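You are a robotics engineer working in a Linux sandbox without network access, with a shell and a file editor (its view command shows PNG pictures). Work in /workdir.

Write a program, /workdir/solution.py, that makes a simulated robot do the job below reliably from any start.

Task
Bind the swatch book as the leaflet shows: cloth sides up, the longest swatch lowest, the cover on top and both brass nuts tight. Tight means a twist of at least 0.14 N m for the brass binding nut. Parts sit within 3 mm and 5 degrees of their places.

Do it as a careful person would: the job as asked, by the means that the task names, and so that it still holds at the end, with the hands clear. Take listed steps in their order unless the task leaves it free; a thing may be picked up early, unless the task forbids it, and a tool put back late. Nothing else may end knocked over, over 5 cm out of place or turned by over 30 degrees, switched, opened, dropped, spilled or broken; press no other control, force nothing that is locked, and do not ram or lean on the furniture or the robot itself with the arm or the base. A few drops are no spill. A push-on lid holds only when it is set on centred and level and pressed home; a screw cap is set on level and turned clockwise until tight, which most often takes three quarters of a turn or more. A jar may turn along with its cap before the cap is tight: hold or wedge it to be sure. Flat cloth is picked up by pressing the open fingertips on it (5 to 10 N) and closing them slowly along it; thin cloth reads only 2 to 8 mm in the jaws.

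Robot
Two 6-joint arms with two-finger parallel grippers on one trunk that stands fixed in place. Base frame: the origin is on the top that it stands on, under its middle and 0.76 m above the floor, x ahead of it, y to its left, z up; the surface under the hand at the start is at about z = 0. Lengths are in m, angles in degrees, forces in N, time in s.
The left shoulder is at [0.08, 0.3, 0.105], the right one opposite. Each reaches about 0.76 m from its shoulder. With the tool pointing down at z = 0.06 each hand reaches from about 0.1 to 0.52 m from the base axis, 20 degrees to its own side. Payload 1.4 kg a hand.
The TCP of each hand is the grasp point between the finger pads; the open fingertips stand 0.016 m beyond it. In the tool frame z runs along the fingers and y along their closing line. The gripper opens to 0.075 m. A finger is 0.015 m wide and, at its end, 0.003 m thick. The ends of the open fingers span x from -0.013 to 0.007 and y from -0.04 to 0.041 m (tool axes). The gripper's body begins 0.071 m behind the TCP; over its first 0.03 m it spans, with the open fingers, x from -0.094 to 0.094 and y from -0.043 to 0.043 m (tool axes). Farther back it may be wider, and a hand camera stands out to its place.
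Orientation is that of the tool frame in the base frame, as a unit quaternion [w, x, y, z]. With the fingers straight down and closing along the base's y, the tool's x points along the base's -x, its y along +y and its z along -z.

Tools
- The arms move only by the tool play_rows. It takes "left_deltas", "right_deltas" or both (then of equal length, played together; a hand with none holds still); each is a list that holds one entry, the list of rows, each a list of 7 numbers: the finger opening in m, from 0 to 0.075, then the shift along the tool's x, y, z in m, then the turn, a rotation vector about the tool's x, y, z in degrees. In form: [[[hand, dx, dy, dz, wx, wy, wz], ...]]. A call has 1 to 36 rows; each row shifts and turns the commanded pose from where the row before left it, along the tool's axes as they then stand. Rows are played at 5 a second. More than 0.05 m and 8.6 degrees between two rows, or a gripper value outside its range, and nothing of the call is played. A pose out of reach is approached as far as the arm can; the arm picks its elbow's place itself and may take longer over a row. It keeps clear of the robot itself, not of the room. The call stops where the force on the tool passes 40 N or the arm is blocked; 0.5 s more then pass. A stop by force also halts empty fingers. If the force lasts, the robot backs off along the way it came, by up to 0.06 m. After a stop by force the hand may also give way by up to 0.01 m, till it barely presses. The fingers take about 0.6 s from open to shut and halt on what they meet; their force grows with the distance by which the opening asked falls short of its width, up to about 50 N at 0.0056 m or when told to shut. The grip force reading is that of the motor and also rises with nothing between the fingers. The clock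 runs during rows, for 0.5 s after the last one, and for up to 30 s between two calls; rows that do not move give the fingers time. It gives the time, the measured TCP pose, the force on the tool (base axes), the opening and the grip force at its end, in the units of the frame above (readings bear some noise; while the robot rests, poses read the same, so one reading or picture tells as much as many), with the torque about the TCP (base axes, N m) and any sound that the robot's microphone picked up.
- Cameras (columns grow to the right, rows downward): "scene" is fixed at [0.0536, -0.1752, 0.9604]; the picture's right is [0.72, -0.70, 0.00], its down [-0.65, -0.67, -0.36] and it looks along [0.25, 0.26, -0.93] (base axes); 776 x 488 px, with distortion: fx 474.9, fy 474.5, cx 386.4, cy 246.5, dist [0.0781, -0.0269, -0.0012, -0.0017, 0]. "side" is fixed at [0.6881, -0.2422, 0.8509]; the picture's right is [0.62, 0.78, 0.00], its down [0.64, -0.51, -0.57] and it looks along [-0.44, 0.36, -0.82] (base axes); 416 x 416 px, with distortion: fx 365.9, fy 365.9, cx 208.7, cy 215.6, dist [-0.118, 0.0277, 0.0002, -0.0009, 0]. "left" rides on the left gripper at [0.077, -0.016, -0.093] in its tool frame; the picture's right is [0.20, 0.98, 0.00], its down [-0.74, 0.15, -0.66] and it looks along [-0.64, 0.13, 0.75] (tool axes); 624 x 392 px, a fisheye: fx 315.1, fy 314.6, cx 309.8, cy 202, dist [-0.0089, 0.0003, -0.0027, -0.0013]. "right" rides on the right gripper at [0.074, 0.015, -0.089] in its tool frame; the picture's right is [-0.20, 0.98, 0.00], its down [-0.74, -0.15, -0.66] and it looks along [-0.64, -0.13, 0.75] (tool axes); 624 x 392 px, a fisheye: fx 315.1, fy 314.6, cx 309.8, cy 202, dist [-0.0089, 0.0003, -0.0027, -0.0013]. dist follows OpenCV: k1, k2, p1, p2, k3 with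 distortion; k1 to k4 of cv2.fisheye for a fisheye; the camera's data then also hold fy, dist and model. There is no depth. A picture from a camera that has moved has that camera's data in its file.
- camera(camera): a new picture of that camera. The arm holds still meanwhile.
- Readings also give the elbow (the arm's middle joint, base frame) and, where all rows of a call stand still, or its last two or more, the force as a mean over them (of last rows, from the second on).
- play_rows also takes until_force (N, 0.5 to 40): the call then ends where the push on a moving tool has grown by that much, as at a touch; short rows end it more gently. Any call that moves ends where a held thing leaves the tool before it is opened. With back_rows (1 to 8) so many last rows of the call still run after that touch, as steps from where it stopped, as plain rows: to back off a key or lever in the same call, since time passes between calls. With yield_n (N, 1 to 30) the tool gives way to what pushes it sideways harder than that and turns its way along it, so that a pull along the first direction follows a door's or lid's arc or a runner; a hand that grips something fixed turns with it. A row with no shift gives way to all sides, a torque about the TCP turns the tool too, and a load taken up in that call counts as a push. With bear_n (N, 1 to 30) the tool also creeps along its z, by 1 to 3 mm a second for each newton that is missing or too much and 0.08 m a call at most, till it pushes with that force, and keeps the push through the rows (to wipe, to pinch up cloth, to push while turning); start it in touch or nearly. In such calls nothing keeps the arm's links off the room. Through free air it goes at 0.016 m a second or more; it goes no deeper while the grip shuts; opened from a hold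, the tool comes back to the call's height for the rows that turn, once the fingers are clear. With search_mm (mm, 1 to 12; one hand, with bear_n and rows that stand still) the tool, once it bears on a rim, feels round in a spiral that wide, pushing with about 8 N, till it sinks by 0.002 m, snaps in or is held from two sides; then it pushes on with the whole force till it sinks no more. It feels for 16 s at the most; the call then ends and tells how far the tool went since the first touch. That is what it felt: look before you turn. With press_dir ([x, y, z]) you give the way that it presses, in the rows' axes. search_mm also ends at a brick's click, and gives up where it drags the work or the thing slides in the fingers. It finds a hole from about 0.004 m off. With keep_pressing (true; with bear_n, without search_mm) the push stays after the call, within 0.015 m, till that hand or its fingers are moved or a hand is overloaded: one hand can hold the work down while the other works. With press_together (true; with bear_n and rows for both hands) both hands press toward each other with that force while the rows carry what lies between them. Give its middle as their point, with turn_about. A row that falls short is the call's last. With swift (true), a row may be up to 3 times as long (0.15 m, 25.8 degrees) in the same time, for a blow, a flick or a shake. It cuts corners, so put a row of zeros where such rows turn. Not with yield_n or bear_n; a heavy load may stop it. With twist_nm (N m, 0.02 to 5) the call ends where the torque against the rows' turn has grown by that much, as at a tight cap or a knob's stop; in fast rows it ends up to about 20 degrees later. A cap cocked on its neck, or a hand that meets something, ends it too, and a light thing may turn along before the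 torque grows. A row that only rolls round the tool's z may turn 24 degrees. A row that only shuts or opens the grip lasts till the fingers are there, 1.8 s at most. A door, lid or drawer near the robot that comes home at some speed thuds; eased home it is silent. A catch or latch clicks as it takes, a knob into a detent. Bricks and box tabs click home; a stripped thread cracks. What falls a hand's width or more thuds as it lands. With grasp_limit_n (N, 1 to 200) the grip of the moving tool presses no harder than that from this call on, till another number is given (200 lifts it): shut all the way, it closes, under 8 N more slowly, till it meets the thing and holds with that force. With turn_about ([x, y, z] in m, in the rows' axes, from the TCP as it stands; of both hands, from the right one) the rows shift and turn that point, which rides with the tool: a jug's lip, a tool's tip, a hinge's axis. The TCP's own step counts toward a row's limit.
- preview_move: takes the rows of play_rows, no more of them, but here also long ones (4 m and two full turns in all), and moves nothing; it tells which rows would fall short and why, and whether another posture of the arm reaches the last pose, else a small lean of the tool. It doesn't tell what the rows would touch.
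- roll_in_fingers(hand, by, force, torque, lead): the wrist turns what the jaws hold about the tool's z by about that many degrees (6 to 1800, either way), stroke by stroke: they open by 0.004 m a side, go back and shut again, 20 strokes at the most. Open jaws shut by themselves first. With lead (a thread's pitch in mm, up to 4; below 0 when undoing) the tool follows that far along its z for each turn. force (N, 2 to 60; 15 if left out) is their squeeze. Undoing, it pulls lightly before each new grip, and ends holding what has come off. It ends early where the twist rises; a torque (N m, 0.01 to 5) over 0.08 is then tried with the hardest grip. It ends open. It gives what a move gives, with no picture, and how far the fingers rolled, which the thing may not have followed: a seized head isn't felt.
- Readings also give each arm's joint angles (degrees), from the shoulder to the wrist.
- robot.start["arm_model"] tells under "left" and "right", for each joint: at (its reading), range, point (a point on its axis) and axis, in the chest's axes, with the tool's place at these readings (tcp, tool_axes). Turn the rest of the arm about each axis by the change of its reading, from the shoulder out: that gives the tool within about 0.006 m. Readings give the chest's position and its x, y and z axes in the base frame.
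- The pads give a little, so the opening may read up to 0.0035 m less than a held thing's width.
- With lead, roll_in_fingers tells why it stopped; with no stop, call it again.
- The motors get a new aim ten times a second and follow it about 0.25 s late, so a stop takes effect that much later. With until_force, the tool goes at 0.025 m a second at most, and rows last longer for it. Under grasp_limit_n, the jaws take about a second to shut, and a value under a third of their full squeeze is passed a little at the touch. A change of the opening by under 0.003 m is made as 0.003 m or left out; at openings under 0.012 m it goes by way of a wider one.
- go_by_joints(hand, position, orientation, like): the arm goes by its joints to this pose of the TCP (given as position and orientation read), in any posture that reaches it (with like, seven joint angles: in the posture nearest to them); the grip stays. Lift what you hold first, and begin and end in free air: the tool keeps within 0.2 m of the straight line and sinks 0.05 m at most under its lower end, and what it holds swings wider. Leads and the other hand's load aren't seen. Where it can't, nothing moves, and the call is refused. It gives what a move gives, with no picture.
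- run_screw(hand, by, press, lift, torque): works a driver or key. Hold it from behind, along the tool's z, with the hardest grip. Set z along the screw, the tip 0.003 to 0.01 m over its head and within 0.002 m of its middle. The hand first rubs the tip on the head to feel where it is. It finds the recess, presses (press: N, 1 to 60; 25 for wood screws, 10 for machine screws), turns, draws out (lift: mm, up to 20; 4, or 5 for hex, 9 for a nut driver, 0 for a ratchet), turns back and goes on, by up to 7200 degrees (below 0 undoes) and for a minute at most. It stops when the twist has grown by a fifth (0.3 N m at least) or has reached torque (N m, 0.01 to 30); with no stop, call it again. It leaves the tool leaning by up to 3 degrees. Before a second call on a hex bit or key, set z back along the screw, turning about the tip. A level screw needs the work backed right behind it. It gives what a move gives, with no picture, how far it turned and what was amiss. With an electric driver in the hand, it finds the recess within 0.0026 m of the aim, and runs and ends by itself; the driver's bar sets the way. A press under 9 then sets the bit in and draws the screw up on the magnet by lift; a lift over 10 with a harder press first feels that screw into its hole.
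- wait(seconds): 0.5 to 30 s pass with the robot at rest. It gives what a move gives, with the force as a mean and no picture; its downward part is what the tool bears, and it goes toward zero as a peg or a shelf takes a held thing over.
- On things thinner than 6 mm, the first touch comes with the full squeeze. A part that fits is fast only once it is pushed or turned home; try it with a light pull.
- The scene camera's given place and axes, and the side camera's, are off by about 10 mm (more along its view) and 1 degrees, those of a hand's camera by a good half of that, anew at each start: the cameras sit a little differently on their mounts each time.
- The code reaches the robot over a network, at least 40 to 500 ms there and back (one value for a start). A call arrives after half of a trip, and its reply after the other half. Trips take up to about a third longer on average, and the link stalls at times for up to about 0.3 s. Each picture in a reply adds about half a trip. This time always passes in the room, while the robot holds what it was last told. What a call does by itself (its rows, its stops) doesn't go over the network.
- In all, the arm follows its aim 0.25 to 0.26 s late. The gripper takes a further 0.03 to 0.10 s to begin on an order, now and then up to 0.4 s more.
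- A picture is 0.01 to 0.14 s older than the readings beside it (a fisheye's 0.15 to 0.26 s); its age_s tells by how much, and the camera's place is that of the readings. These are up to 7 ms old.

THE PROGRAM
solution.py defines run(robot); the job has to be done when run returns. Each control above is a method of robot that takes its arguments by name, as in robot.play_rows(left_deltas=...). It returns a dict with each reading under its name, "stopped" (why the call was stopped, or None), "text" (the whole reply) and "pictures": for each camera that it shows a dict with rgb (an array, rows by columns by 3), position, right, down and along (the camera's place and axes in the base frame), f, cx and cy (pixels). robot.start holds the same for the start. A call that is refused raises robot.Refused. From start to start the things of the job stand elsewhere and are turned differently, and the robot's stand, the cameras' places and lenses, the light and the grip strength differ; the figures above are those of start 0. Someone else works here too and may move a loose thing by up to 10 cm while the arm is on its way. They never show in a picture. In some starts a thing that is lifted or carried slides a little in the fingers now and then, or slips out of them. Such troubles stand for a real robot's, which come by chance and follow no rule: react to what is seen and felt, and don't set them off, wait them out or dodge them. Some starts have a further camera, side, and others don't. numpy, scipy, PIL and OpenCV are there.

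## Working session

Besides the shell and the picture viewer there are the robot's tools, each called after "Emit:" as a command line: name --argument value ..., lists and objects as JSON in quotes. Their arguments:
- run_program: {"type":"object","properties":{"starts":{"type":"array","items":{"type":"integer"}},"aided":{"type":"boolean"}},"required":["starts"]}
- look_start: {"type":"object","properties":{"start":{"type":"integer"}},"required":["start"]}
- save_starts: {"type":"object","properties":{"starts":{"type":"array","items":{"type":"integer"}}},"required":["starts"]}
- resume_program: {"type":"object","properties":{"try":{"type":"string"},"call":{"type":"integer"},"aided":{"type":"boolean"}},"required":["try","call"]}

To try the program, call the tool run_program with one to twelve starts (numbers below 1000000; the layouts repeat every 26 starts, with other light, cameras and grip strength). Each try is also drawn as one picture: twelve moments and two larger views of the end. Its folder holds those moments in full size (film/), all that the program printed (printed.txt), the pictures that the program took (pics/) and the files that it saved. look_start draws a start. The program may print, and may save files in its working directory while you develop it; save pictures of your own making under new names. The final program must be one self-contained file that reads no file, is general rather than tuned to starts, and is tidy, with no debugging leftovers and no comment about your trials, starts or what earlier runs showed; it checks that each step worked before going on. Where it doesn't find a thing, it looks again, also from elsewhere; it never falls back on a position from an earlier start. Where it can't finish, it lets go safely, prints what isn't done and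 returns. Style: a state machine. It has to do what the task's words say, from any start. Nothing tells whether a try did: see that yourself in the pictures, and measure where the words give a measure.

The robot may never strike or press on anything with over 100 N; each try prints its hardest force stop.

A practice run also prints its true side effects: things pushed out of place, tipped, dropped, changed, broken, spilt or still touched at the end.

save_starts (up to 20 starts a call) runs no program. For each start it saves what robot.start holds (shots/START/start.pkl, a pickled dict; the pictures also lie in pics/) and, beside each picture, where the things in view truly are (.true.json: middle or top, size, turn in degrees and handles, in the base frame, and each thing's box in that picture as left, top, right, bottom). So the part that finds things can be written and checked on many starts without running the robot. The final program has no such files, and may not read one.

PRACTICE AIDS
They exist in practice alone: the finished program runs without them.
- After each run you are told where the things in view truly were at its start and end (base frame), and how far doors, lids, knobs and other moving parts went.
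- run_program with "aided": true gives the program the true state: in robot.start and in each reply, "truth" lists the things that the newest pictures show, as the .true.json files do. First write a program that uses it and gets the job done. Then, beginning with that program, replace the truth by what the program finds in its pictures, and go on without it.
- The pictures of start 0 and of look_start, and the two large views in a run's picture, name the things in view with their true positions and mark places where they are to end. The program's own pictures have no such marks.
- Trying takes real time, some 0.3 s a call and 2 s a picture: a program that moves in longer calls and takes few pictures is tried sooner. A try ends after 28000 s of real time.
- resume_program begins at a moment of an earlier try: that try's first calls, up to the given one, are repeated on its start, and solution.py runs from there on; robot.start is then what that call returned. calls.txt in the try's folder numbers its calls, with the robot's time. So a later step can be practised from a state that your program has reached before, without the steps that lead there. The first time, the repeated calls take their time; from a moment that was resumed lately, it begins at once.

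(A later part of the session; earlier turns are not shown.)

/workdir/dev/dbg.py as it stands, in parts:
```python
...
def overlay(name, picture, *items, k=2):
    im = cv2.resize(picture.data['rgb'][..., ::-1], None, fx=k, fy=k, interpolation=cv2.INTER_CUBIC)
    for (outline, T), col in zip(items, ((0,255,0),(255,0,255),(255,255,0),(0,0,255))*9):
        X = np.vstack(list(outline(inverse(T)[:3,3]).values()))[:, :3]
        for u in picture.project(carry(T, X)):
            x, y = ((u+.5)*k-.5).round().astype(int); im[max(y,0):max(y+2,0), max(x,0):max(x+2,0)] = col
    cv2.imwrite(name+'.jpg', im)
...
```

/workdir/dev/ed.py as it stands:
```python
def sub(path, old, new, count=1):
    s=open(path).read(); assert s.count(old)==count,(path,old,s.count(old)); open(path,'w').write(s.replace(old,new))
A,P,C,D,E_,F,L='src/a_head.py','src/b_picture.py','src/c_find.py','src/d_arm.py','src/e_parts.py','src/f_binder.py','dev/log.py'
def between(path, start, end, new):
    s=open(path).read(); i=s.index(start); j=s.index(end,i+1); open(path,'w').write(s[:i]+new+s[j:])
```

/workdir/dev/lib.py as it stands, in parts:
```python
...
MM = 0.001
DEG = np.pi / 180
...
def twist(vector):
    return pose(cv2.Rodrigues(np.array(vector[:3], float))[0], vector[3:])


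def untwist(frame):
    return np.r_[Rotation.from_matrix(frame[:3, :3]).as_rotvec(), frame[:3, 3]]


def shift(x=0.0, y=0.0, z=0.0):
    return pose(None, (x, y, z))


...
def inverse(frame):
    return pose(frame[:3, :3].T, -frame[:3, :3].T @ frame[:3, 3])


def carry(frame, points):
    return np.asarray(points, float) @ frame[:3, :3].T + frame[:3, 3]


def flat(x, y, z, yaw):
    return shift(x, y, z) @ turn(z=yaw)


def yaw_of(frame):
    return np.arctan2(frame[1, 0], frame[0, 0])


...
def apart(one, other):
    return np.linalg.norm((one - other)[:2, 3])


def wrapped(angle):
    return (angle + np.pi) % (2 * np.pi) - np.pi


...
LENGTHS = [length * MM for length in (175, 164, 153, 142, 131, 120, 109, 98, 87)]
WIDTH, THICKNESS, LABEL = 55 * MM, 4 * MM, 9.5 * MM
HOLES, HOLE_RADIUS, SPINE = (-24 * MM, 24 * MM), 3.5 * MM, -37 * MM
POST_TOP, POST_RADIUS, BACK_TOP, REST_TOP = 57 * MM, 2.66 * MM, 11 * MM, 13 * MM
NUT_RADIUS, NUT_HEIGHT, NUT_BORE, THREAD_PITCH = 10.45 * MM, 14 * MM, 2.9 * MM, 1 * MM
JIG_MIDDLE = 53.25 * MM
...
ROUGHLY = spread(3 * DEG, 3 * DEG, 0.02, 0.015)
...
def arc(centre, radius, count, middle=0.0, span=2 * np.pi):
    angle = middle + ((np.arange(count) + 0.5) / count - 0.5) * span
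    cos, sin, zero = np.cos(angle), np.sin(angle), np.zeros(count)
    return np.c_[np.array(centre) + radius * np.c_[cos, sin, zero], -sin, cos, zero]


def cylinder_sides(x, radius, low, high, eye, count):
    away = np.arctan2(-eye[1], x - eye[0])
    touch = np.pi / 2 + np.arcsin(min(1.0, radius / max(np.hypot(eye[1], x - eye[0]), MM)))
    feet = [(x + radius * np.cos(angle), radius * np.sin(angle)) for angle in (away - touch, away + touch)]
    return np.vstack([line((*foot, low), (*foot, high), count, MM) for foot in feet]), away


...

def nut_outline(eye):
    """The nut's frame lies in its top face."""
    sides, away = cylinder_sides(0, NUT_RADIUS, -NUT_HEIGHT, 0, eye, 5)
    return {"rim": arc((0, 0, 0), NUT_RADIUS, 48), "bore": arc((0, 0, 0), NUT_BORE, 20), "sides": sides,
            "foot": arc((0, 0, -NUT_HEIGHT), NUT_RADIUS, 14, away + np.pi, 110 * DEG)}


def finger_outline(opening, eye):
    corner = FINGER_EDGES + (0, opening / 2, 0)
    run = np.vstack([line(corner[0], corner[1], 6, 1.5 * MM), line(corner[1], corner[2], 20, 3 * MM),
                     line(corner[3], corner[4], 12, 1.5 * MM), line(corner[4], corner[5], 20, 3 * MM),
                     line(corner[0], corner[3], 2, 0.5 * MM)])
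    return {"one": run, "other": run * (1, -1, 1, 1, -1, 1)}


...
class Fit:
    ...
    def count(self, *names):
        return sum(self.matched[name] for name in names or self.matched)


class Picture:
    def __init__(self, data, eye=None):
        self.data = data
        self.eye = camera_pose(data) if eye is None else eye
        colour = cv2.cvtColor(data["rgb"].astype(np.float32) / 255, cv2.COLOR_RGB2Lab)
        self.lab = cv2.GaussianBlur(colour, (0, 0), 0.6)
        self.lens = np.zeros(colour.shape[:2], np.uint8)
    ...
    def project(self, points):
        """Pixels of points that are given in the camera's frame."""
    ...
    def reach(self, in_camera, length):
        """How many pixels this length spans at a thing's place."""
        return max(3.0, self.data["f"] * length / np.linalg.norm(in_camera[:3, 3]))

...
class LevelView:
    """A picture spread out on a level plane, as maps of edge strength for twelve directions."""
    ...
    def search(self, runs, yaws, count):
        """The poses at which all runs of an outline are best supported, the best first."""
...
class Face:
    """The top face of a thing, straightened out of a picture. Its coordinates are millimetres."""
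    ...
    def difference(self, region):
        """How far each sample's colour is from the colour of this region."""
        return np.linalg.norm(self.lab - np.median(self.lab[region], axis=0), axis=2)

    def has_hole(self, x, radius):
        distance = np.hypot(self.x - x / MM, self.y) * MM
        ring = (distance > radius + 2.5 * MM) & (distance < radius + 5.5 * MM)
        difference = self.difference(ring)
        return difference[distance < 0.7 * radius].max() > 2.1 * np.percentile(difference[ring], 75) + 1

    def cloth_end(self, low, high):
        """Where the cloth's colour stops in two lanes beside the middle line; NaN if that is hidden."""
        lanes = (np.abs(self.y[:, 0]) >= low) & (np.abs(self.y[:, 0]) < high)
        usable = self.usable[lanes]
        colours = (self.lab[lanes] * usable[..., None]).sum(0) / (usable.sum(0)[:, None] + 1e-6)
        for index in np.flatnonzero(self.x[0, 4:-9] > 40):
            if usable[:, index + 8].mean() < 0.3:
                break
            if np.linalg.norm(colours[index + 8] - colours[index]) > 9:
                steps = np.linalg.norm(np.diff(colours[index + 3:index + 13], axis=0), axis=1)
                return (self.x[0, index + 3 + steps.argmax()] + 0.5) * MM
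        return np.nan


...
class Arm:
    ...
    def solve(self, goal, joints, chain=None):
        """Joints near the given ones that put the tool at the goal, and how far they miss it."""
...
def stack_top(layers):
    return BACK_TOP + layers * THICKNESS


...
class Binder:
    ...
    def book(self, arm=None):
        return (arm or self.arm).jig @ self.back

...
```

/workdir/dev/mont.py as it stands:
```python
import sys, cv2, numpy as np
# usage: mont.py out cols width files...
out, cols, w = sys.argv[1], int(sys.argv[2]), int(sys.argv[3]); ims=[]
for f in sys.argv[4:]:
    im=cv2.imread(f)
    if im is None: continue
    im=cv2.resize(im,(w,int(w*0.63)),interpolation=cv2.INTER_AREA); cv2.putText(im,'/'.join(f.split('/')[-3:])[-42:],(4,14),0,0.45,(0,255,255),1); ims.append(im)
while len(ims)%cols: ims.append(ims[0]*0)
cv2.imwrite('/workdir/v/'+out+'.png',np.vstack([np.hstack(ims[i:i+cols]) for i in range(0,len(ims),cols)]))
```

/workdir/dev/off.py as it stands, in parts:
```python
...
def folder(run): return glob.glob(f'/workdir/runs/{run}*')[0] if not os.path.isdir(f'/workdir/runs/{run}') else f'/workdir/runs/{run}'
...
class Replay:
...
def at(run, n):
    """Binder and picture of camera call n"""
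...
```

```bash
cd /workdir; ls runs/012_start4/pics/*left.png | tail -8; python3 dev/mont.py a 2 760 $(ls runs/012_start4/pics/*left.png | tail -2) runs/012_start25/pics/076_left.png runs/012_start25/pics/080_left.png
```

```text
runs/012_start4/pics/016_left.png
runs/012_start4/pics/019_left.png
runs/012_start4/pics/064_left.png
runs/012_start4/pics/069_left.png
runs/012_start4/pics/073_left.png
runs/012_start4/pics/075_left.png
runs/012_start4/pics/080_left.png
runs/012_start4/pics/082_left.png
```

View /workdir/v/a.png

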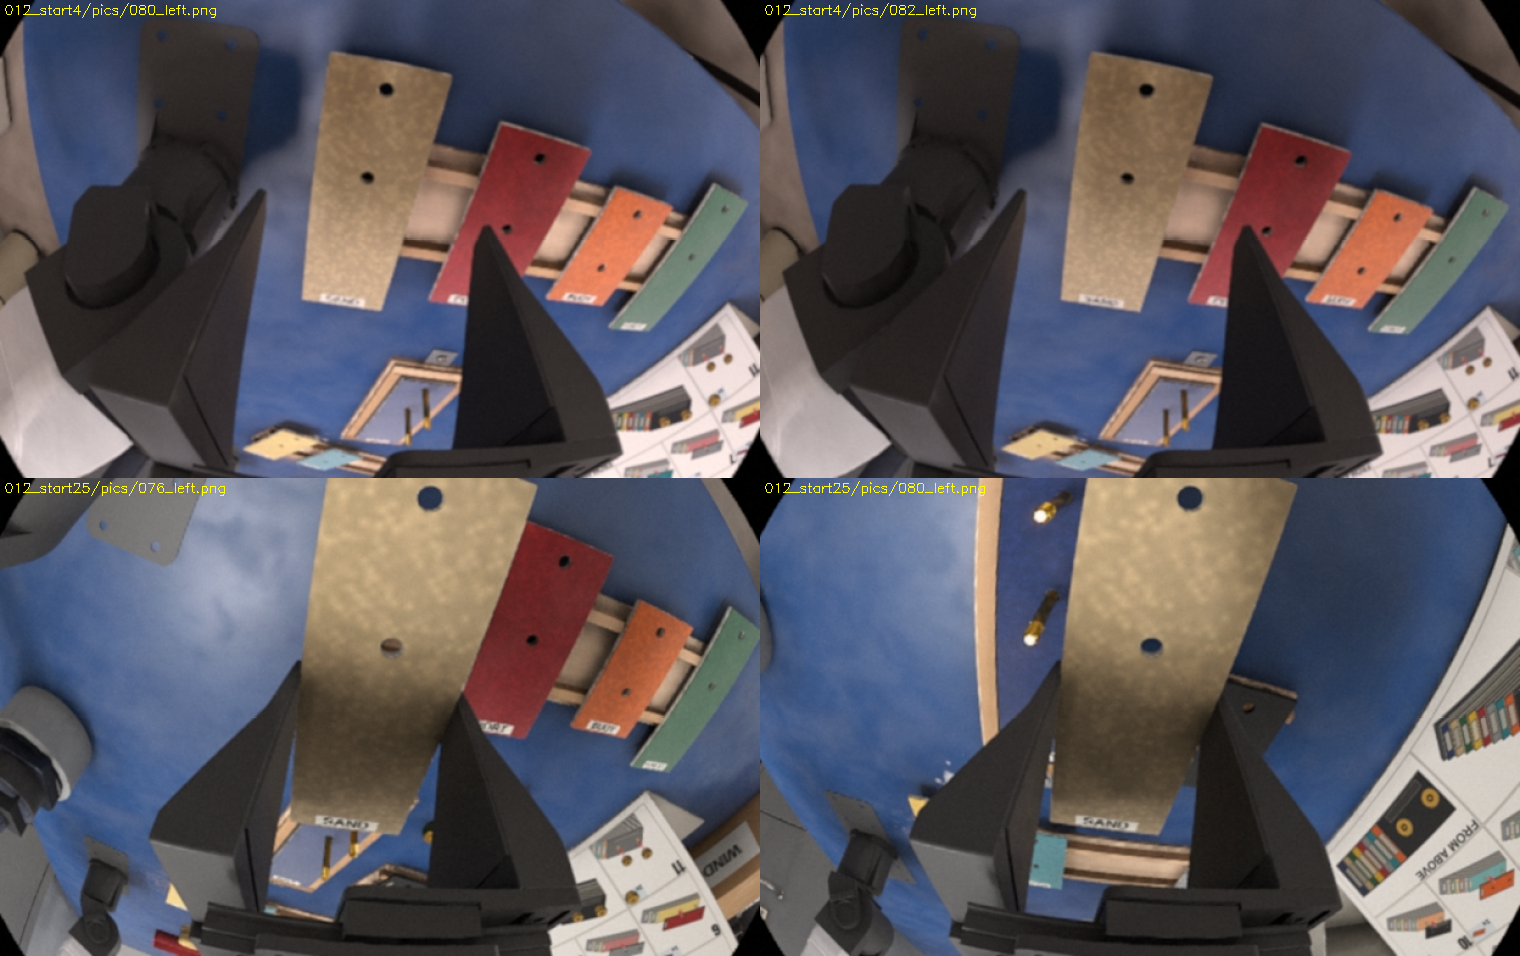

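```bash
cd /workdir; awk '/line_up \[9\]/{f=1} f' runs/012_start2/log.txt | cut -c1-175 | sed -n '3,40p'; for s in 0 2 25; do echo; awk '/ thread \[/{printf "\n%s ",$4} /settled/{printf "s"} /DONE/{printf " ok"}' runs/012_start$s/log.txt | tr '\n' '|'; done
```

```text
    held [mid 0: -5.0 -1.2 7.4 | -0.0 4.8 0.0] at [-14.1 1.6 28.7 | -2.6 -0.5 178.5] rim:23/23 bore:20/20 sides:0/0 op 20.0 TRUE(441 -12 7 yaw 2 tilt 0) TRUE(279 260 77 yaw -7
    book (262.6 211.0 0.0 yaw -92.0 tilt 0.0 0.0) back [0.6 -0.5 0.0 | 0.0 0.0 0.1] inner:0/0 outer:14/14 post 0:19/32 post 1:26/32
 360.3 #257 thread [9] left
    held [mid 0: -4.7 -1.1 7.0 | 0.3 4.1 0.0] at [-1.3 0.3 16.3 | 0.7 0.2 177.7] rim:20/22 bore:20/20 sides:0/0 op 20.0 TRUE(441 -12 7 yaw 2 tilt 0) TRUE(279 246 65 yaw -8 til
    settled [-1.1 -0.2 -1.6 | 0.2 -0.2 0.0] trim [ 1.17  0.55  0.47 -0.86 -0.41  1.23]
    held [mid 0: -2.5 -0.8 5.5 | 0.1 9.2 -0.0] at [-4.3 0.2 9.0 | -7.4 -0.9 178.0] rim:21/23 bore:19/20 sides:0/0 op 19.8 TRUE(441 -12 7 yaw 2 tilt 0) TRUE(279 247 60 yaw -10 
    held [mid 0: -1.5 -0.6 4.3 | -0.0 8.8 -0.0] at [1.1 0.4 12.4 | -0.2 -0.5 178.0] rim:22/23 bore:17/20 sides:0/0 op 19.8 TRUE(441 -12 7 yaw 2 tilt 0) TRUE(279 241 64 yaw -11
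    settled [0.8 0.2 0.5 | -0.2 0.1 0.0] trim [ 1.    0.34  0.21 -0.4  -0.23  1.1 ]
    held [mid 0: -2.2 -0.7 5.2 | 0.0 9.7 -0.0] at [1.1 -0.0 12.9 | -1.7 -0.6 177.9] rim:22/23 bore:15/20 sides:0/0 op 19.6 TRUE(441 -12 7 yaw 2 tilt 0) TRUE(279 241 64 yaw -11
    held [mid 0: -1.2 -0.5 4.1 | 0.2 8.6 -0.0] at [-2.1 -0.3 13.9 | 1.4 -0.0 177.9] rim:20/23 bore:15/20 sides:0/0 op 19.6 TRUE(441 -12 7 yaw 2 tilt 0) TRUE(278 243 65 yaw -11
    settled [0.3 -0.0 0.2 | 0.0 0.1 0.0] trim [ 1.    0.34  0.19 -0.36 -0.19  1.12]
    held [mid 0: -1.3 -0.5 4.2 | 0.4 9.4 -0.0] at [-1.2 -0.0 11.8 | -1.6 -0.2 177.9] rim:22/23 bore:13/20 sides:0/0 op 19.6 TRUE(441 -12 7 yaw 2 tilt 0) TRUE(279 242 64 yaw -1
    held [mid 0: -1.7 -0.5 4.7 | 0.6 9.8 -0.0] at [3.0 -1.0 14.4 | -1.2 0.5 177.8] rim:22/23 bore:13/20 sides:0/0 op 19.6 TRUE(441 -12 7 yaw 2 tilt 0) TRUE(278 239 66 yaw -11 
    settled [0.3 -0.1 0.9 | 0.0 0.1 -0.2] trim [ 0.94  0.3  -0.   -0.12 -0.1   0.93]
    held [mid 0: -1.4 -0.4 4.4 | 0.4 9.9 -0.0] at [1.3 0.4 12.2 | -0.7 -0.5 178.0] rim:21/23 bore:14/20 sides:0/0 op 19.6 TRUE(441 -12 7 yaw 2 tilt 0) TRUE(279 239 64 yaw -12 
    held [mid 0: -1.2 -0.4 4.2 | 0.6 9.4 -0.0] at [-0.4 -2.2 15.4 | 0.8 0.4 178.0] rim:21/23 bore:15/20 sides:0/0 op 19.6 TRUE(441 -12 7 yaw 2 tilt 0) TRUE(277 241 67 yaw -12 
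    settled [-0.3 -0.3 -0.4 | -0.1 -0.0 -0.0] trim [ 0.97  0.25  0.07 -0.18 -0.1   0.95]
    held [mid 0: -3.0 -0.9 7.0 | 1.2 15.4 -0.1] at [2.0 -1.3 14.4 | -9.6 0.4 177.7] rim:20/22 bore:18/20 sides:0/0 op 19.6 TRUE(441 -12 7 yaw 2 tilt 0) TRUE(278 241 64 yaw -12
    held [mid 0: 6.1 -0.8 22.7 | 0.7 41.9 -0.3] at [-4.1 0.0 32.8 | -41.4 -0.1 172.1] rim:18/18 bore:20/20 sides:0/0 op 19.6 TRUE(441 -12 7 yaw 2 tilt 0) TRUE(279 244 65 yaw -
    settled [-5.6 5.9 -2.5 | 1.7 -1.0 14.6] trim [ 0.39  1.5   1.46  0.38 -1.5   1.5 ]
  SETBACK it is not in the fingers as it should be
 409.1 #302 recover [9] left
 411.2 #303 set_down [9] left
  SETBACK it is not in the fingers as it should be
 411.2 #304 recover [9] left
 412.6 #305 set_down [9] left
    held [mid 0: 14.0 -1.2 23.7 | 0.6 39.2 -0.2] at [-17.8 -18.1 49.9 | 7.1 19.7 165.8] rim:15/19 bore:14/20 sides:0/0 op 19.6 TRUE(441 -12 7 yaw 2 tilt 0) TRUE(255 263 81 yaw
    ! 307 play_rows {} stops so far: 1, the hardest at 45 N / stopped in row 18 (left hand): the force on the tool passed its limit at 45 N (the readings are from after the st
  SETBACK the left arm was stopped on its way: stopped in row 18 (left hand): the force on the tool passed its limit at 45 N (the readings are from after the stop); the comman
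 417.2 #307 recover [9] left
    ! 308 play_rows {} stops so far: 1, the hardest at 45 N
 419.0 #308 set_down [9] left
    held [mid 0: 13.7 -0.8 22.4 | -0.1 39.6 -0.1] at [-11.7 3.5 54.5 | -15.3 22.6 93.2] rim:18/18 bore:20/20 sides:0/0 op 19.6 TRUE(441 -12 7 yaw 2 tilt 0) TRUE(276 253 88 yaw
    ! 310 play_rows {} stops so far: 1, the hardest at 45 N
  SETBACK the left arm was stopped on its way: None
 422.0 #310 recover [9] left
    ! 311 play_rows {} stops so far: 1, the hardest at 45 N
 423.6 #311 set_down [9] left

|[0] sss|[0] s ok
|[0] s ok|[1] s ok|[2] s ok|[3] s ok|[4] s ok|[5] s ok|[6] s ok|[7] s ok|[8] |[8] s ok|[9] ssssss
|[0] s ok|[1] s ok|[2] sss ok|[3] s ok|[4] s ok|[5] ss ok|[6] s ok|[7] s ok|[8] s ok|[9] ss|[9] sss
```

```bash
cd /workdir; cat > dev/t14.py <<'EOF'
exec(open('/workdir/dev/off.py').read())
R=Replay('012_start2')
for n,what,args,r in R.R:
    if what=='camera' and 244<n<300:
        print(n,[(x['name'][-9:],x['centre'],x['yaw'],x['tilt']) for x in r['truth'] if 'book' in x['name'] or 'binding' in x['name'] and x['centre'][2]>.03])
ims=[]
for n in (257,259,268,274):
    B,p=at('012_start2',n); c=inverse(p.eye)
    overlay('/tmp/ov',p,(partial(posts_outline,stack_top(9),(0,1)),c@B.book()),k=4); im=cv2.imread('/tmp/ov.jpg')
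    u=(p.project(carry(c@B.book(),(-.01,0,.057)))*4).astype(int); ims.append(im[max(u[1]-350,0):,max(u[0]-350,0):][:700,:700])
cv2.imwrite('v/a.png',np.vstack([np.hstack(ims[:2]),np.hstack(ims[2:])]))
EOF
python3 dev/t14.py
```

```text
246 [('ook cover', [0.279, 0.208, 0.045], -90.0, 0), ('book back', [0.279, 0.161, 0.031], -90.0, 0)]
248 [('ook cover', [0.279, 0.208, 0.045], -90.0, 0), ('book back', [0.279, 0.161, 0.031], -90.0, 0), ('k leaflet', [0.639, 0.244, 0.133], -97.0, 0)]
250 [('ook cover', [0.279, 0.208, 0.045], -90.0, 0), ('book back', [0.279, 0.161, 0.031], -90.0, 0), ('k leaflet', [0.639, 0.244, 0.133], -97.0, 0)]
254 [('ook cover', [0.279, 0.208, 0.045], -90.0, 0), ('nding nut', [0.415, 0.205, 0.085], -4.0, 1), ('book back', [0.279, 0.161, 0.031], -90.0, 0), ('k leaflet', [0.639, 0.244, 0.133], -97.0, 0)]
257 [('ook cover', [0.279, 0.208, 0.045], -90.0, 0), ('nding nut', [0.279, 0.26, 0.077], -7.0, 3), ('book back', [0.279, 0.161, 0.031], -90.0, 0)]
259 [('ook cover', [0.279, 0.208, 0.045], -90.0, 0), ('nding nut', [0.279, 0.246, 0.065], -8.0, 5), ('book back', [0.279, 0.161, 0.031], -90.0, 0)]
265 [('ook cover', [0.279, 0.207, 0.044], -90.0, 0), ('nding nut', [0.279, 0.247, 0.06], -10.0, 3), ('book back', [0.279, 0.16, 0.031], -90.0, 0)]
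268 [('ook cover', [0.279, 0.207, 0.045], -90.0, 0), ('nding nut', [0.279, 0.241, 0.064], -11.0, 2), ('book back', [0.279, 0.16, 0.031], -90.0, 0)]
274 [('ook cover', [0.279, 0.207, 0.044], -90.0, 0), ('nding nut', [0.279, 0.241, 0.064], -11.0, 1), ('book back', [0.279, 0.159, 0.031], -90.0, 0)]
277 [('ook cover', [0.279, 0.207, 0.045], -90.0, 0), ('nding nut', [0.278, 0.243, 0.065], -11.0, 2), ('book back', [0.279, 0.159, 0.031], -90.0, 0)]
280 [('ook cover', [0.279, 0.207, 0.044], -90.0, 0), ('nding nut', [0.279, 0.242, 0.064], -11.0, 1), ('book back', [0.279, 0.159, 0.031], -90.0, 0)]
283 [('ook cover', [0.279, 0.207, 0.045], -90.0, 0), ('nding nut', [0.278, 0.239, 0.066], -11.0, 1), ('book back', [0.279, 0.159, 0.031], -90.0, 0)]
287 [('ook cover', [0.279, 0.207, 0.044], -90.0, 0), ('nding nut', [0.279, 0.239, 0.064], -12.0, 1), ('book back', [0.279, 0.159, 0.031], -90.0, 0)]
290 [('ook cover', [0.279, 0.207, 0.045], -90.0, 0), ('nding nut', [0.277, 0.241, 0.067], -12.0, 2), ('book back', [0.279, 0.159, 0.031], -90.0, 0)]
293 [('ook cover', [0.279, 0.207, 0.044], -90.0, 0), ('nding nut', [0.278, 0.241, 0.064], -12.0, 2), ('book back', [0.279, 0.159, 0.031], -90.0, 0)]
296 [('ook cover', [0.279, 0.207, 0.045], -90.0, 0), ('nding nut', [0.279, 0.244, 0.065], -12.0, 7), ('book back', [0.279, 0.159, 0.031], -90.0, 0)]
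```

View /workdir/v/a.png

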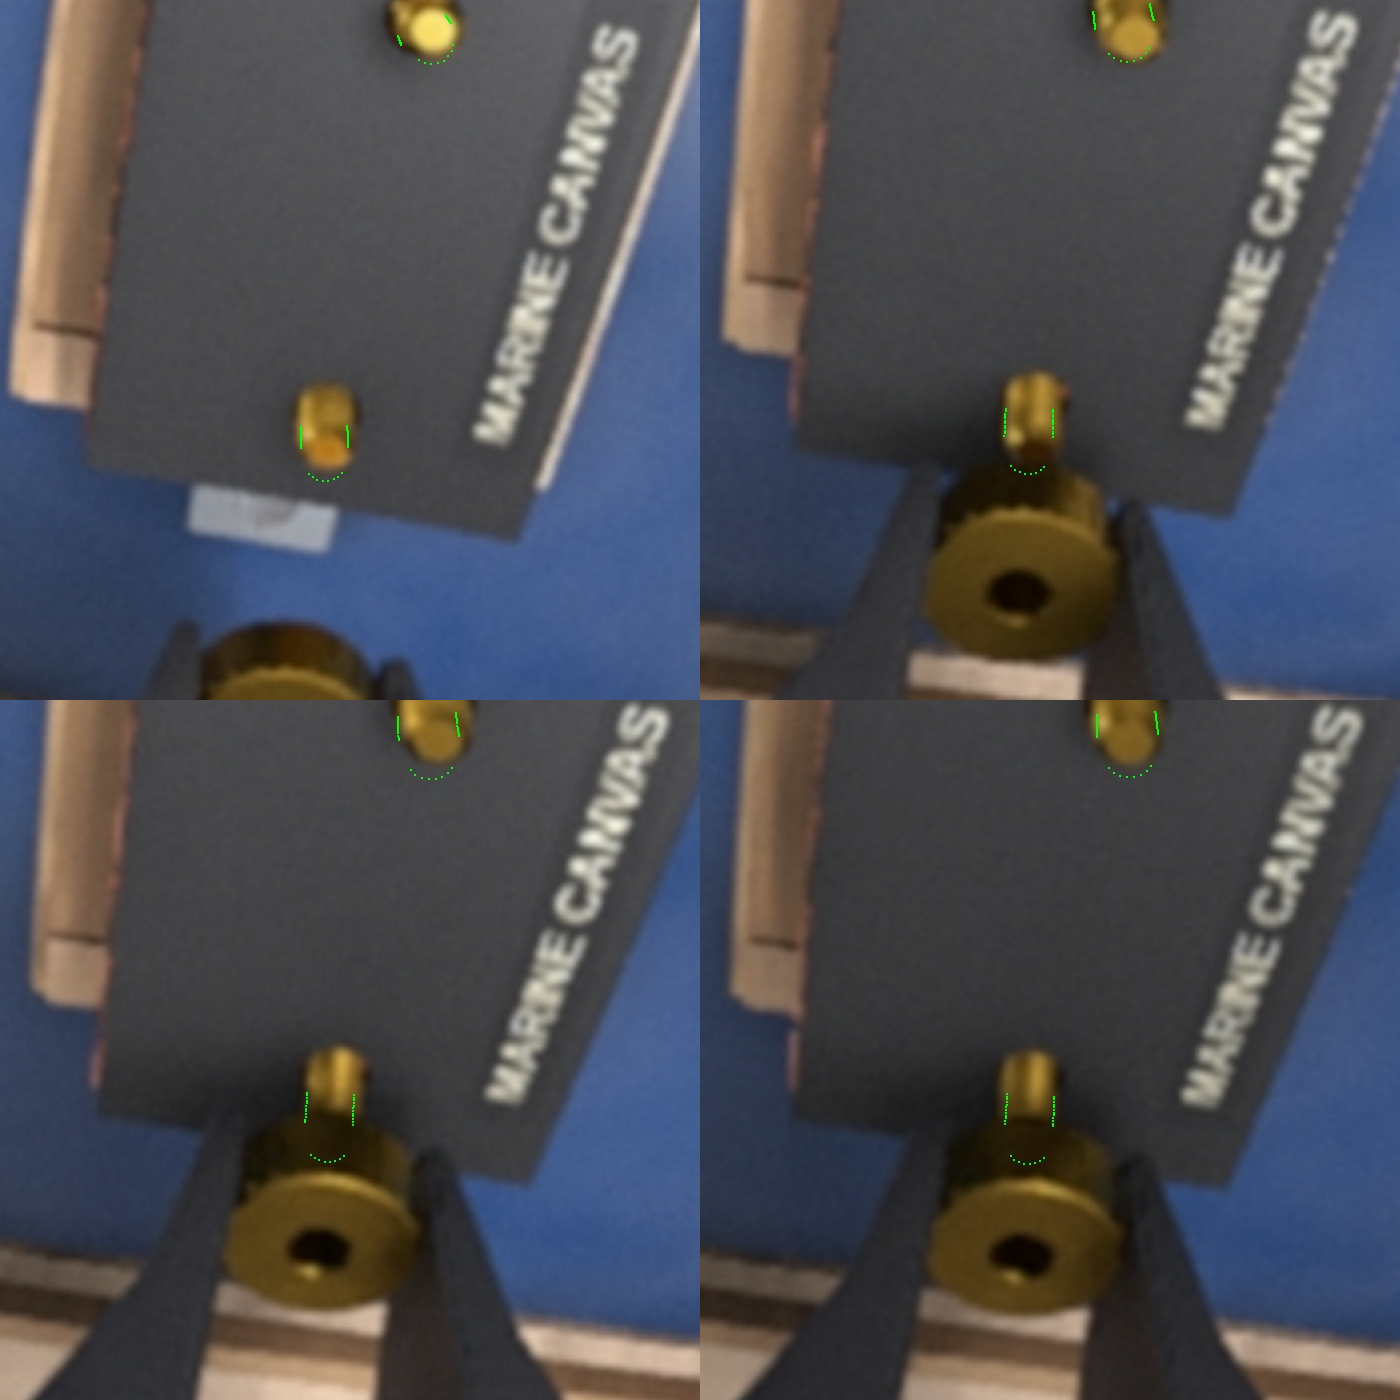

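```bash
cd /workdir; f(){ awk -v k="thread \\\\[$2\\\\]" '$0~k{f=1} /lay_down|recover/{f=0} f' runs/012_start$1/log.txt | sed -e 's/spine.*op//' -e 's/TRUE//' | cut -c1-170; }; f 0 0; f 25 2; f 25 5; f 25 3; f 2 4; f 2 7
```

```text
  64.1 #33 thread [0] right
    held [mid 51: 50.2 0.3 0.1 | -0.2 -0.3 -0.2] at [-0.4 0.2 48.1 | -0.4 -0.4 0.1]  54.4 (281 59 62 yaw -90 tilt 1)
    settled [0.0 0.0 1.1 | -0.3 0.3 -0.0] trim [-0.02 -0.46  0.45 -0.38  0.07  0.07]
    held [mid 51: 50.2 0.2 0.0 | 0.0 0.2 -0.2] at [-0.7 0.8 46.0 | 0.3 0.9 -0.0]  54.4 (281 59 59 yaw -90 tilt 1)
    held [mid 51: 50.4 0.3 0.0 | 0.1 0.4 -0.2] at [0.4 1.0 53.7 | 0.4 0.8 -0.2]  54.4 (281 59 67 yaw -90 tilt 1)
    settled [0.4 -0.3 0.1 | -0.0 0.1 0.1] trim [ 0.02  0.01  0.02 -0.06 -0.01  0.03]
    held [mid 51: 50.3 0.2 -0.1 | 0.4 0.8 -0.2] at [-1.4 1.0 45.4 | 0.5 0.7 -0.1]  54.4 (282 60 59 yaw -90 tilt 1)
    held [mid 51: 50.4 0.2 -0.1 | 0.4 1.0 -0.2] at [-0.2 1.2 55.3 | 0.3 0.4 -0.0]  54.4 (282 60 69 yaw -90 tilt 0)
    settled [-0.2 -0.1 -0.7 | 0.0 -0.0 -0.0] trim [ 0.01 -0.03  0.36 -0.23 -0.03  0.02]
  SETBACK it is not in the fingers as it should be
 125.1 #77 thread [0] left
    held [mid 51: 50.3 0.0 -3.0 | 0.0 -0.1 0.2] at [1.4 -0.2 52.5 | 0.4 -0.5 -0.0]  54.0 (279 61 66 yaw -90 tilt 1)
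    settled [-0.1 -0.0 0.3 | 0.1 0.1 0.2] trim [ 0.06 -0.08 -0.14  0.11  0.04  0.25]
    held [mid 51: 50.2 0.1 -2.9 | -0.6 -0.0 0.2] at [0.3 0.4 42.9 | -0.5 -0.2 -0.0]  54.0 (280 62 57 yaw -90 tilt 0)
 143.7 #87 thread [2] left
    held [mid 40: 39.6 0.1 -0.5 | -0.5 0.7 -0.0] at [0.1 -0.4 40.0 | -0.5 0.1 0.0]  54.3 (281 25 61 yaw -90 tilt 0)
    settled [-0.2 0.7 -0.5 | -0.0 -0.0 -0.1] trim [ 0.01 -0.42  0.51 -0.29  0.11 -0.01]
    held [mid 40: 39.6 0.1 -0.5 | -0.4 0.8 -0.0] at [-0.2 -0.1 36.7 | 0.1 0.0 0.1]  54.3 (281 25 57 yaw -90 tilt 1)
    held [mid 40: 39.6 0.1 -0.5 | -0.3 0.7 -0.0] at [-0.5 0.1 42.1 | 0.1 0.1 0.1]  54.3 (281 26 63 yaw -90 tilt 0)
    settled [0.5 0.1 -0.1 | -0.1 0.1 -0.1] trim [ 0.01 -0.42  0.51 -0.29  0.11 -0.01]
    held [mid 40: 39.5 0.1 -0.4 | -0.6 0.9 -0.0] at [-0.8 0.5 36.6 | -0.1 0.1 0.2]  54.3 (281 25 57 yaw -90 tilt 1)
    held [mid 40: 39.6 0.1 -0.6 | 0.1 0.8 -0.0] at [1.0 0.7 43.7 | 0.6 -0.2 0.2]  54.3 (282 24 65 yaw -90 tilt 1)
    settled [-0.8 -0.1 -0.6 | 0.0 -0.0 -0.2] trim [ 0.05 -0.39  0.74 -0.48  0.18 -0.09]
    held [mid 40: 39.7 0.1 -0.5 | -0.1 0.9 -0.0] at [1.4 -0.1 35.2 | -0.1 0.0 0.2]  54.3 (281 24 56 yaw -90 tilt 0)
 265.7 #173 thread [5] right
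    held [mid 23: 20.7 0.0 -1.2 | -0.2 -0.5 0.1] at [0.6 1.6 28.1 | -0.1 -0.2 -0.1]  54.6 (283 40 61 yaw -91 tilt 0)
    settled [0.7 0.2 -2.0 | 0.1 0.1 -0.2] trim [-0.12 -0.13  0.22 -0.28  0.07  0.06]
    held [mid 23: 20.7 0.1 -1.2 | -0.3 -0.5 0.1] at [0.2 0.4 24.5 | 0.0 0.1 0.0]  54.6 (282 40 57 yaw -90 tilt 0)
    held [mid 23: 20.7 0.1 -1.2 | -0.4 -0.5 0.1] at [-0.2 1.0 32.6 | 0.1 0.1 0.0]  54.6 (282 41 65 yaw -90 tilt 1)
    settled [0.4 0.1 -0.0 | -0.0 0.1 -0.0] trim [-0.11 -0.08  0.35 -0.41  0.02  0.12]
    held [mid 23: 20.6 0.1 -1.3 | -0.4 -0.4 0.2] at [0.4 -0.2 23.1 | 0.0 0.2 0.1]  54.6 (281 40 56 yaw -90 tilt 0)
 195.3 #126 thread [3] right
    held [mid 34: 33.6 0.1 -5.5 | -0.1 4.5 0.1] at [-0.5 0.2 35.8 | -0.7 4.1 -0.2]  54.3 (281 32 58 yaw -90 tilt 4)
    settled [-0.4 0.2 0.8 | -0.3 -0.1 -0.0] trim [ 0.03 -0.1   0.37 -0.25  0.28  0.11]
    held [mid 34: 33.7 0.2 -5.5 | -0.1 4.7 0.1] at [1.1 -0.5 28.2 | -0.3 -0.1 -0.0]  54.3 (281 30 53 yaw -90 tilt 0)
 178.1 #117 thread [4] left
    held [mid 29: 28.9 0.2 -0.6 | -0.3 0.5 -0.3] at [-1.8 -0.4 34.1 | -0.6 0.3 0.3]  54.5 (279 187 64 yaw -90 tilt 0)
    settled [-0.3 0.6 -1.1 | -0.2 0.0 0.0] trim [ 0.35  0.18 -0.02 -0.24  0.16  0.36]
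    held [mid 29: 28.9 0.2 -0.7 | 0.1 0.4 -0.3] at [-0.6 -0.4 24.9 | 0.7 -0.2 -0.0]  54.5 (279 186 55 yaw -90 tilt 1)
 269.4 #187 thread [7] left
    held [mid 12: 12.4 0.1 0.2 | -0.4 0.7 -0.3] at [-0.5 1.1 24.2 | -0.1 0.1 0.2]  54.5 (280 202 66 yaw -90 tilt 1)
    settled [0.4 0.5 0.2 | -0.1 -0.0 -0.2] trim [ 0.37  0.51 -0.3  -0.29  0.02  0.44]
    held [mid 12: 12.3 0.1 0.3 | -0.5 0.6 -0.4] at [-0.6 -0.3 13.1 | 0.2 -0.2 0.0]  54.5 (279 201 55 yaw -90 tilt 1)
```

```bash
cd /workdir; cp -r src /tmp/src_012; cat > /tmp/e.py <<'EOF'
exec(open('/workdir/dev/ed.py').read())
# --- kit
sub(A,"NUT_RADIUS, NUT_HEIGHT, NUT_BORE, THREAD_PITCH = 10.45 * MM, 14 * MM, 2.9 * MM, 1 * MM",
      "NUT_RADIUS, NUT_HEIGHT, NUT_HEAD, NUT_BORE = 10.4 * MM, 14 * MM, 9 * MM, 2.9 * MM\nTHREAD_PITCH, THREAD_TURNS = 1 * MM, 5.6")
between(A,"def nut_outline(eye):","def finger_outline",'''def nut_outline(eye):
    """The nut's frame lies in its top face."""
    sides, away = cylinder_sides(0, NUT_RADIUS, -NUT_HEAD, 0, eye, 4)
    return {"rim": arc((0, 0, 0), NUT_RADIUS, 48), "bore": arc((0, 0, 0), NUT_BORE, 20),
            "wall": np.vstack([sides, arc((0, 0, -NUT_HEAD), NUT_RADIUS, 14, away + np.pi, 110 * DEG)])}


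''')
# --- picture
sub(P,'''        return sum(self.matched[name] for name in names or self.matched)
''','''        return sum(self.matched[name] for name in names or self.matched)

    def drawn_to(self, expected, doubt, size_doubt):
        """The pose, moved along the line of sight toward an expected one: size tells distance only roughly."""
        sight = np.r_[0, 0, 0, self.in_camera[:3, 3] @ self.in_camera[:3, :3]]
        pull = np.linalg.solve(doubt, sight)
        share = pull @ untwist(inverse(expected) @ self.in_camera) / (pull @ sight + size_doubt ** -2)
        return self.in_camera @ twist(-share * sight)
''')
# --- find
sub(C,'''    def has_hole(self, x, radius):''','''    def unevenness(self, region):
        """How far this region's colours stray from a smooth shading."""
        x, y, colours = self.x[region], self.y[region], self.lab[region]
        terms = np.c_[np.ones_like(x), x, y, x * x, x * y, y * y].astype(float)
        return np.percentile(np.linalg.norm(colours - terms @ np.linalg.lstsq(terms, colours, rcond=None)[0], axis=1), 80)

    def has_hole(self, x, radius):''')
sub(C,'''            if np.linalg.norm(colours[index + 8] - colours[index]) > 9:
''','''            change = colours[index + 8] - colours[index]
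            shading = colours[index] - colours[index - 8]
            if min(np.linalg.norm(change), np.linalg.norm(change - shading)) > 9:
''')
EOF
python3 /tmp/e.py; cat > dev/t7.py <<'EOF'
exec(open('/workdir/dev/off.py').read())
P=[]
for run in ('012_start1','012_start18','012_start25','012_start2','012_start4','012_start0'):
    R=Replay(run); L=open(folder(run)+'/log.txt').read().split('\n')
    st=[(int(l.split('#')[1].split()[0]),l.split('#')[1].split()[1]) for l in L if ' #' in l]
    for n,what,args,r in R.R:
        if what=='camera':
            s=[x for x in st if x[0]<n][-1][1]
            if s in ('survey','approach','recover') and n<270 and len([1 for x in P if x[0][0]==run])<22:
                B,p=at(run,n); P.append(((run,n,s),p,r['truth']))
rows=[]
hole_end = partial(plate_outline, LENGTHS[-1], with_end=False)
runs = [run[::2] for run in hole_end(None).values()]
for name,picture,T in P:
    sw=[x for x in T if abs(x['size'][1]-.055)<.001 and x['size'][2]<.0045]
    for frame in LevelView(picture, .012).search(runs, np.arange(0, 360, 3) * DEG, 14):
        guess = inverse(picture.eye) @ frame
        fit = picture.fit(hole_end, guess, ROUGHLY, picture.reach(guess, 3 * MM))
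        face = Face(picture, fit.in_camera, (-45, 165), (-26, 27))
        cloth = (np.abs(face.x) < 33) & (face.y > -12) & (face.y < 23)
        F=picture.eye@fit.in_camera; L=0
        for x in sw:
            o=flat(*x['centre'],x['yaw']*DEG)@shift(-SPINE-x['size'][0]/2)
            if apart(o,F)<.03 and abs(wrapped(yaw_of(o)-yaw_of(F)))<.15: L=x['size'][0]
        sh=fit.share('near'),fit.share('far'),fit.share('spine')
        if min(sh)>.3 and np.mean(sh)>.62 and all(face.has_hole(x,HOLE_RADIUS) for x in HOLES):
            end = np.fmin(face.cloth_end(19, 24), face.cloth_end(0, 13) + LABEL)
            rows.append((name,L*1e3,(end-SPINE)*1e3,np.percentile(face.difference(cloth)[cloth], 80),face.unevenness(cloth),F[:3,3]*1e3,np.linalg.norm(fit.in_camera[:3,3])))
pickle.dump(rows,open('/tmp/rows7.pkl','wb'))
print(len(P),len(rows),sum(r[1]>0 for r in rows))
print('true unevenness',np.percentile([r[4] for r in rows if r[1]],[50,90,97,100]),'old',np.percentile([r[3] for r in rows if r[1]],[50,90,97,100]))
for r in rows:
    if not r[1] or r[4]>7 or abs(r[1]-r[2])>(5.5 if r[6]<.28 else 14): print(r[0],*np.round(r[1:5],1),r[5].round(),round(r[6],2))
print('nan',sum(np.isnan(r[2]) for r in rows if r[1]))
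EOF
time python3 dev/t7.py
```

```text
102 294 275
true unevenness [ 3.1   6.33 11.93 19.18] old [ 3.25  7.99 17.33 27.51]
('012_start1', 11, 'survey') 142.0 nan 8.8 15.8 [ 151. -104.   19.] 0.44
('012_start1', 13, 'survey') 0.0 96.0 6.5 6.5 [274. 226.  29.] 0.32
('012_start1', 95, 'approach') 142.0 141.0 20.4 7.0 [ 150. -111.   19.] 0.19
('012_start1', 98, 'recover') 142.0 141.5 20.5 7.3 [ 151. -111.   19.] 0.19
('012_start1', 109, 'survey') 142.0 nan 7.8 16.1 [ 152. -107.   20.] 0.44
('012_start1', 111, 'survey') 153.0 92.0 6.5 5.3 [279. 214.  20.] 0.34
('012_start18', 13, 'survey') 0.0 96.0 6.1 7.0 [279. 223.  28.] 0.31
('012_start18', 21, 'survey') 0.0 nan 3.5 4.5 [278. 211.  28.] 0.32
('012_start18', 26, 'survey') 0.0 141.0 3.3 3.3 [176. -48.   9.] 0.54
('012_start18', 29, 'approach') 109.0 nan 12.6 14.9 [227. -65.  16.] 0.22
('012_start18', 52, 'approach') 153.0 nan 2.8 10.7 [411. 424.  19.] 0.32
('012_start18', 77, 'approach') 98.0 97.5 5.2 13.8 [337. 400.  15.] 0.2
('012_start18', 99, 'approach') 142.0 142.0 16.1 7.4 [146. -28.  19.] 0.18
('012_start18', 104, 'approach') 142.0 141.5 16.3 7.6 [147. -28.  19.] 0.18
('012_start18', 109, 'approach') 142.0 141.5 14.5 7.0 [147. -28.  19.] 0.18
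('012_start18', 112, 'recover') 142.0 142.0 14.9 7.2 [147. -28.  19.] 0.18
('012_start18', 118, 'survey') 153.0 94.0 8.7 6.9 [279. 216.  23.] 0.32
('012_start25', 11, 'survey') 0.0 173.5 8.6 7.3 [273.  73.  25.] 0.33
('012_start25', 11, 'survey') 120.0 114.0 7.5 11.5 [ 435. -179.   21.] 0.55
('012_start25', 24, 'approach') 0.0 96.0 6.4 5.6 [274.  60.  15.] 0.2
('012_start25', 28, 'approach') 0.0 177.5 6.2 8.3 [279.  48.  14.] 0.27
('012_start25', 28, 'approach') 142.0 nan 5.1 19.2 [ 192. -190.   19.] 0.25
('012_start25', 30, 'approach') 109.0 109.0 17.4 10.0 [ 270. -203.   14.] 0.23
('012_start25', 54, 'approach') 175.0 nan 16.1 13.4 [275.  65.  10.] 0.36
('012_start25', 78, 'approach') 98.0 96.5 5.8 17.4 [363. 306.  14.] 0.22
('012_start25', 196, 'approach') 0.0 90.5 17.1 14.1 [276. -26.  20.] 0.36
('012_start2', 13, 'survey') 0.0 97.0 6.7 6.7 [264. 222.  27.] 0.32
('012_start2', 86, 'approach') 0.0 117.0 1.7 2.0 [364. -78.  22.] 0.32
('012_start2', 108, 'approach') 142.0 nan 17.1 12.1 [263. 207.  24.] 0.32
('012_start2', 132, 'approach') 0.0 109.0 2.1 2.9 [196. -99.  17.] 0.26
('012_start2', 132, 'approach') 0.0 115.0 11.6 4.5 [366. -90.  16.] 0.2
('012_start4', 13, 'survey') 0.0 168.5 11.0 9.7 [282. 127.  20.] 0.37
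('012_start4', 18, 'approach') 0.0 174.5 10.6 10.8 [277. 101.  20.] 0.24
('012_start4', 20, 'approach') 0.0 178.5 7.7 10.4 [278. 107.  12.] 0.26
('012_start4', 22, 'approach') 0.0 176.5 8.8 8.4 [272. 105.  16.] 0.25
('012_start4', 24, 'approach') 109.0 109.0 3.2 7.8 [ 242. -126.   13.] 0.23
('012_start4', 24, 'approach') 120.0 119.0 27.5 14.1 [ 399. -185.   13.] 0.24
('012_start4', 67, 'approach') 175.0 nan 13.2 11.1 [283. 120.  15.] 0.39
('012_start0', 20, 'approach') 0.0 176.5 8.1 7.9 [280. 104.  18.] 0.27
('012_start0', 22, 'approach') 0.0 178.5 10.0 9.2 [271. 108.  16.] 0.27
('012_start0', 68, 'approach') 0.0 177.5 9.6 10.0 [281. 116.  16.] 0.21
nan 23
real	0m40.773s
user	0m52.740s
sys	0m1.664s
```

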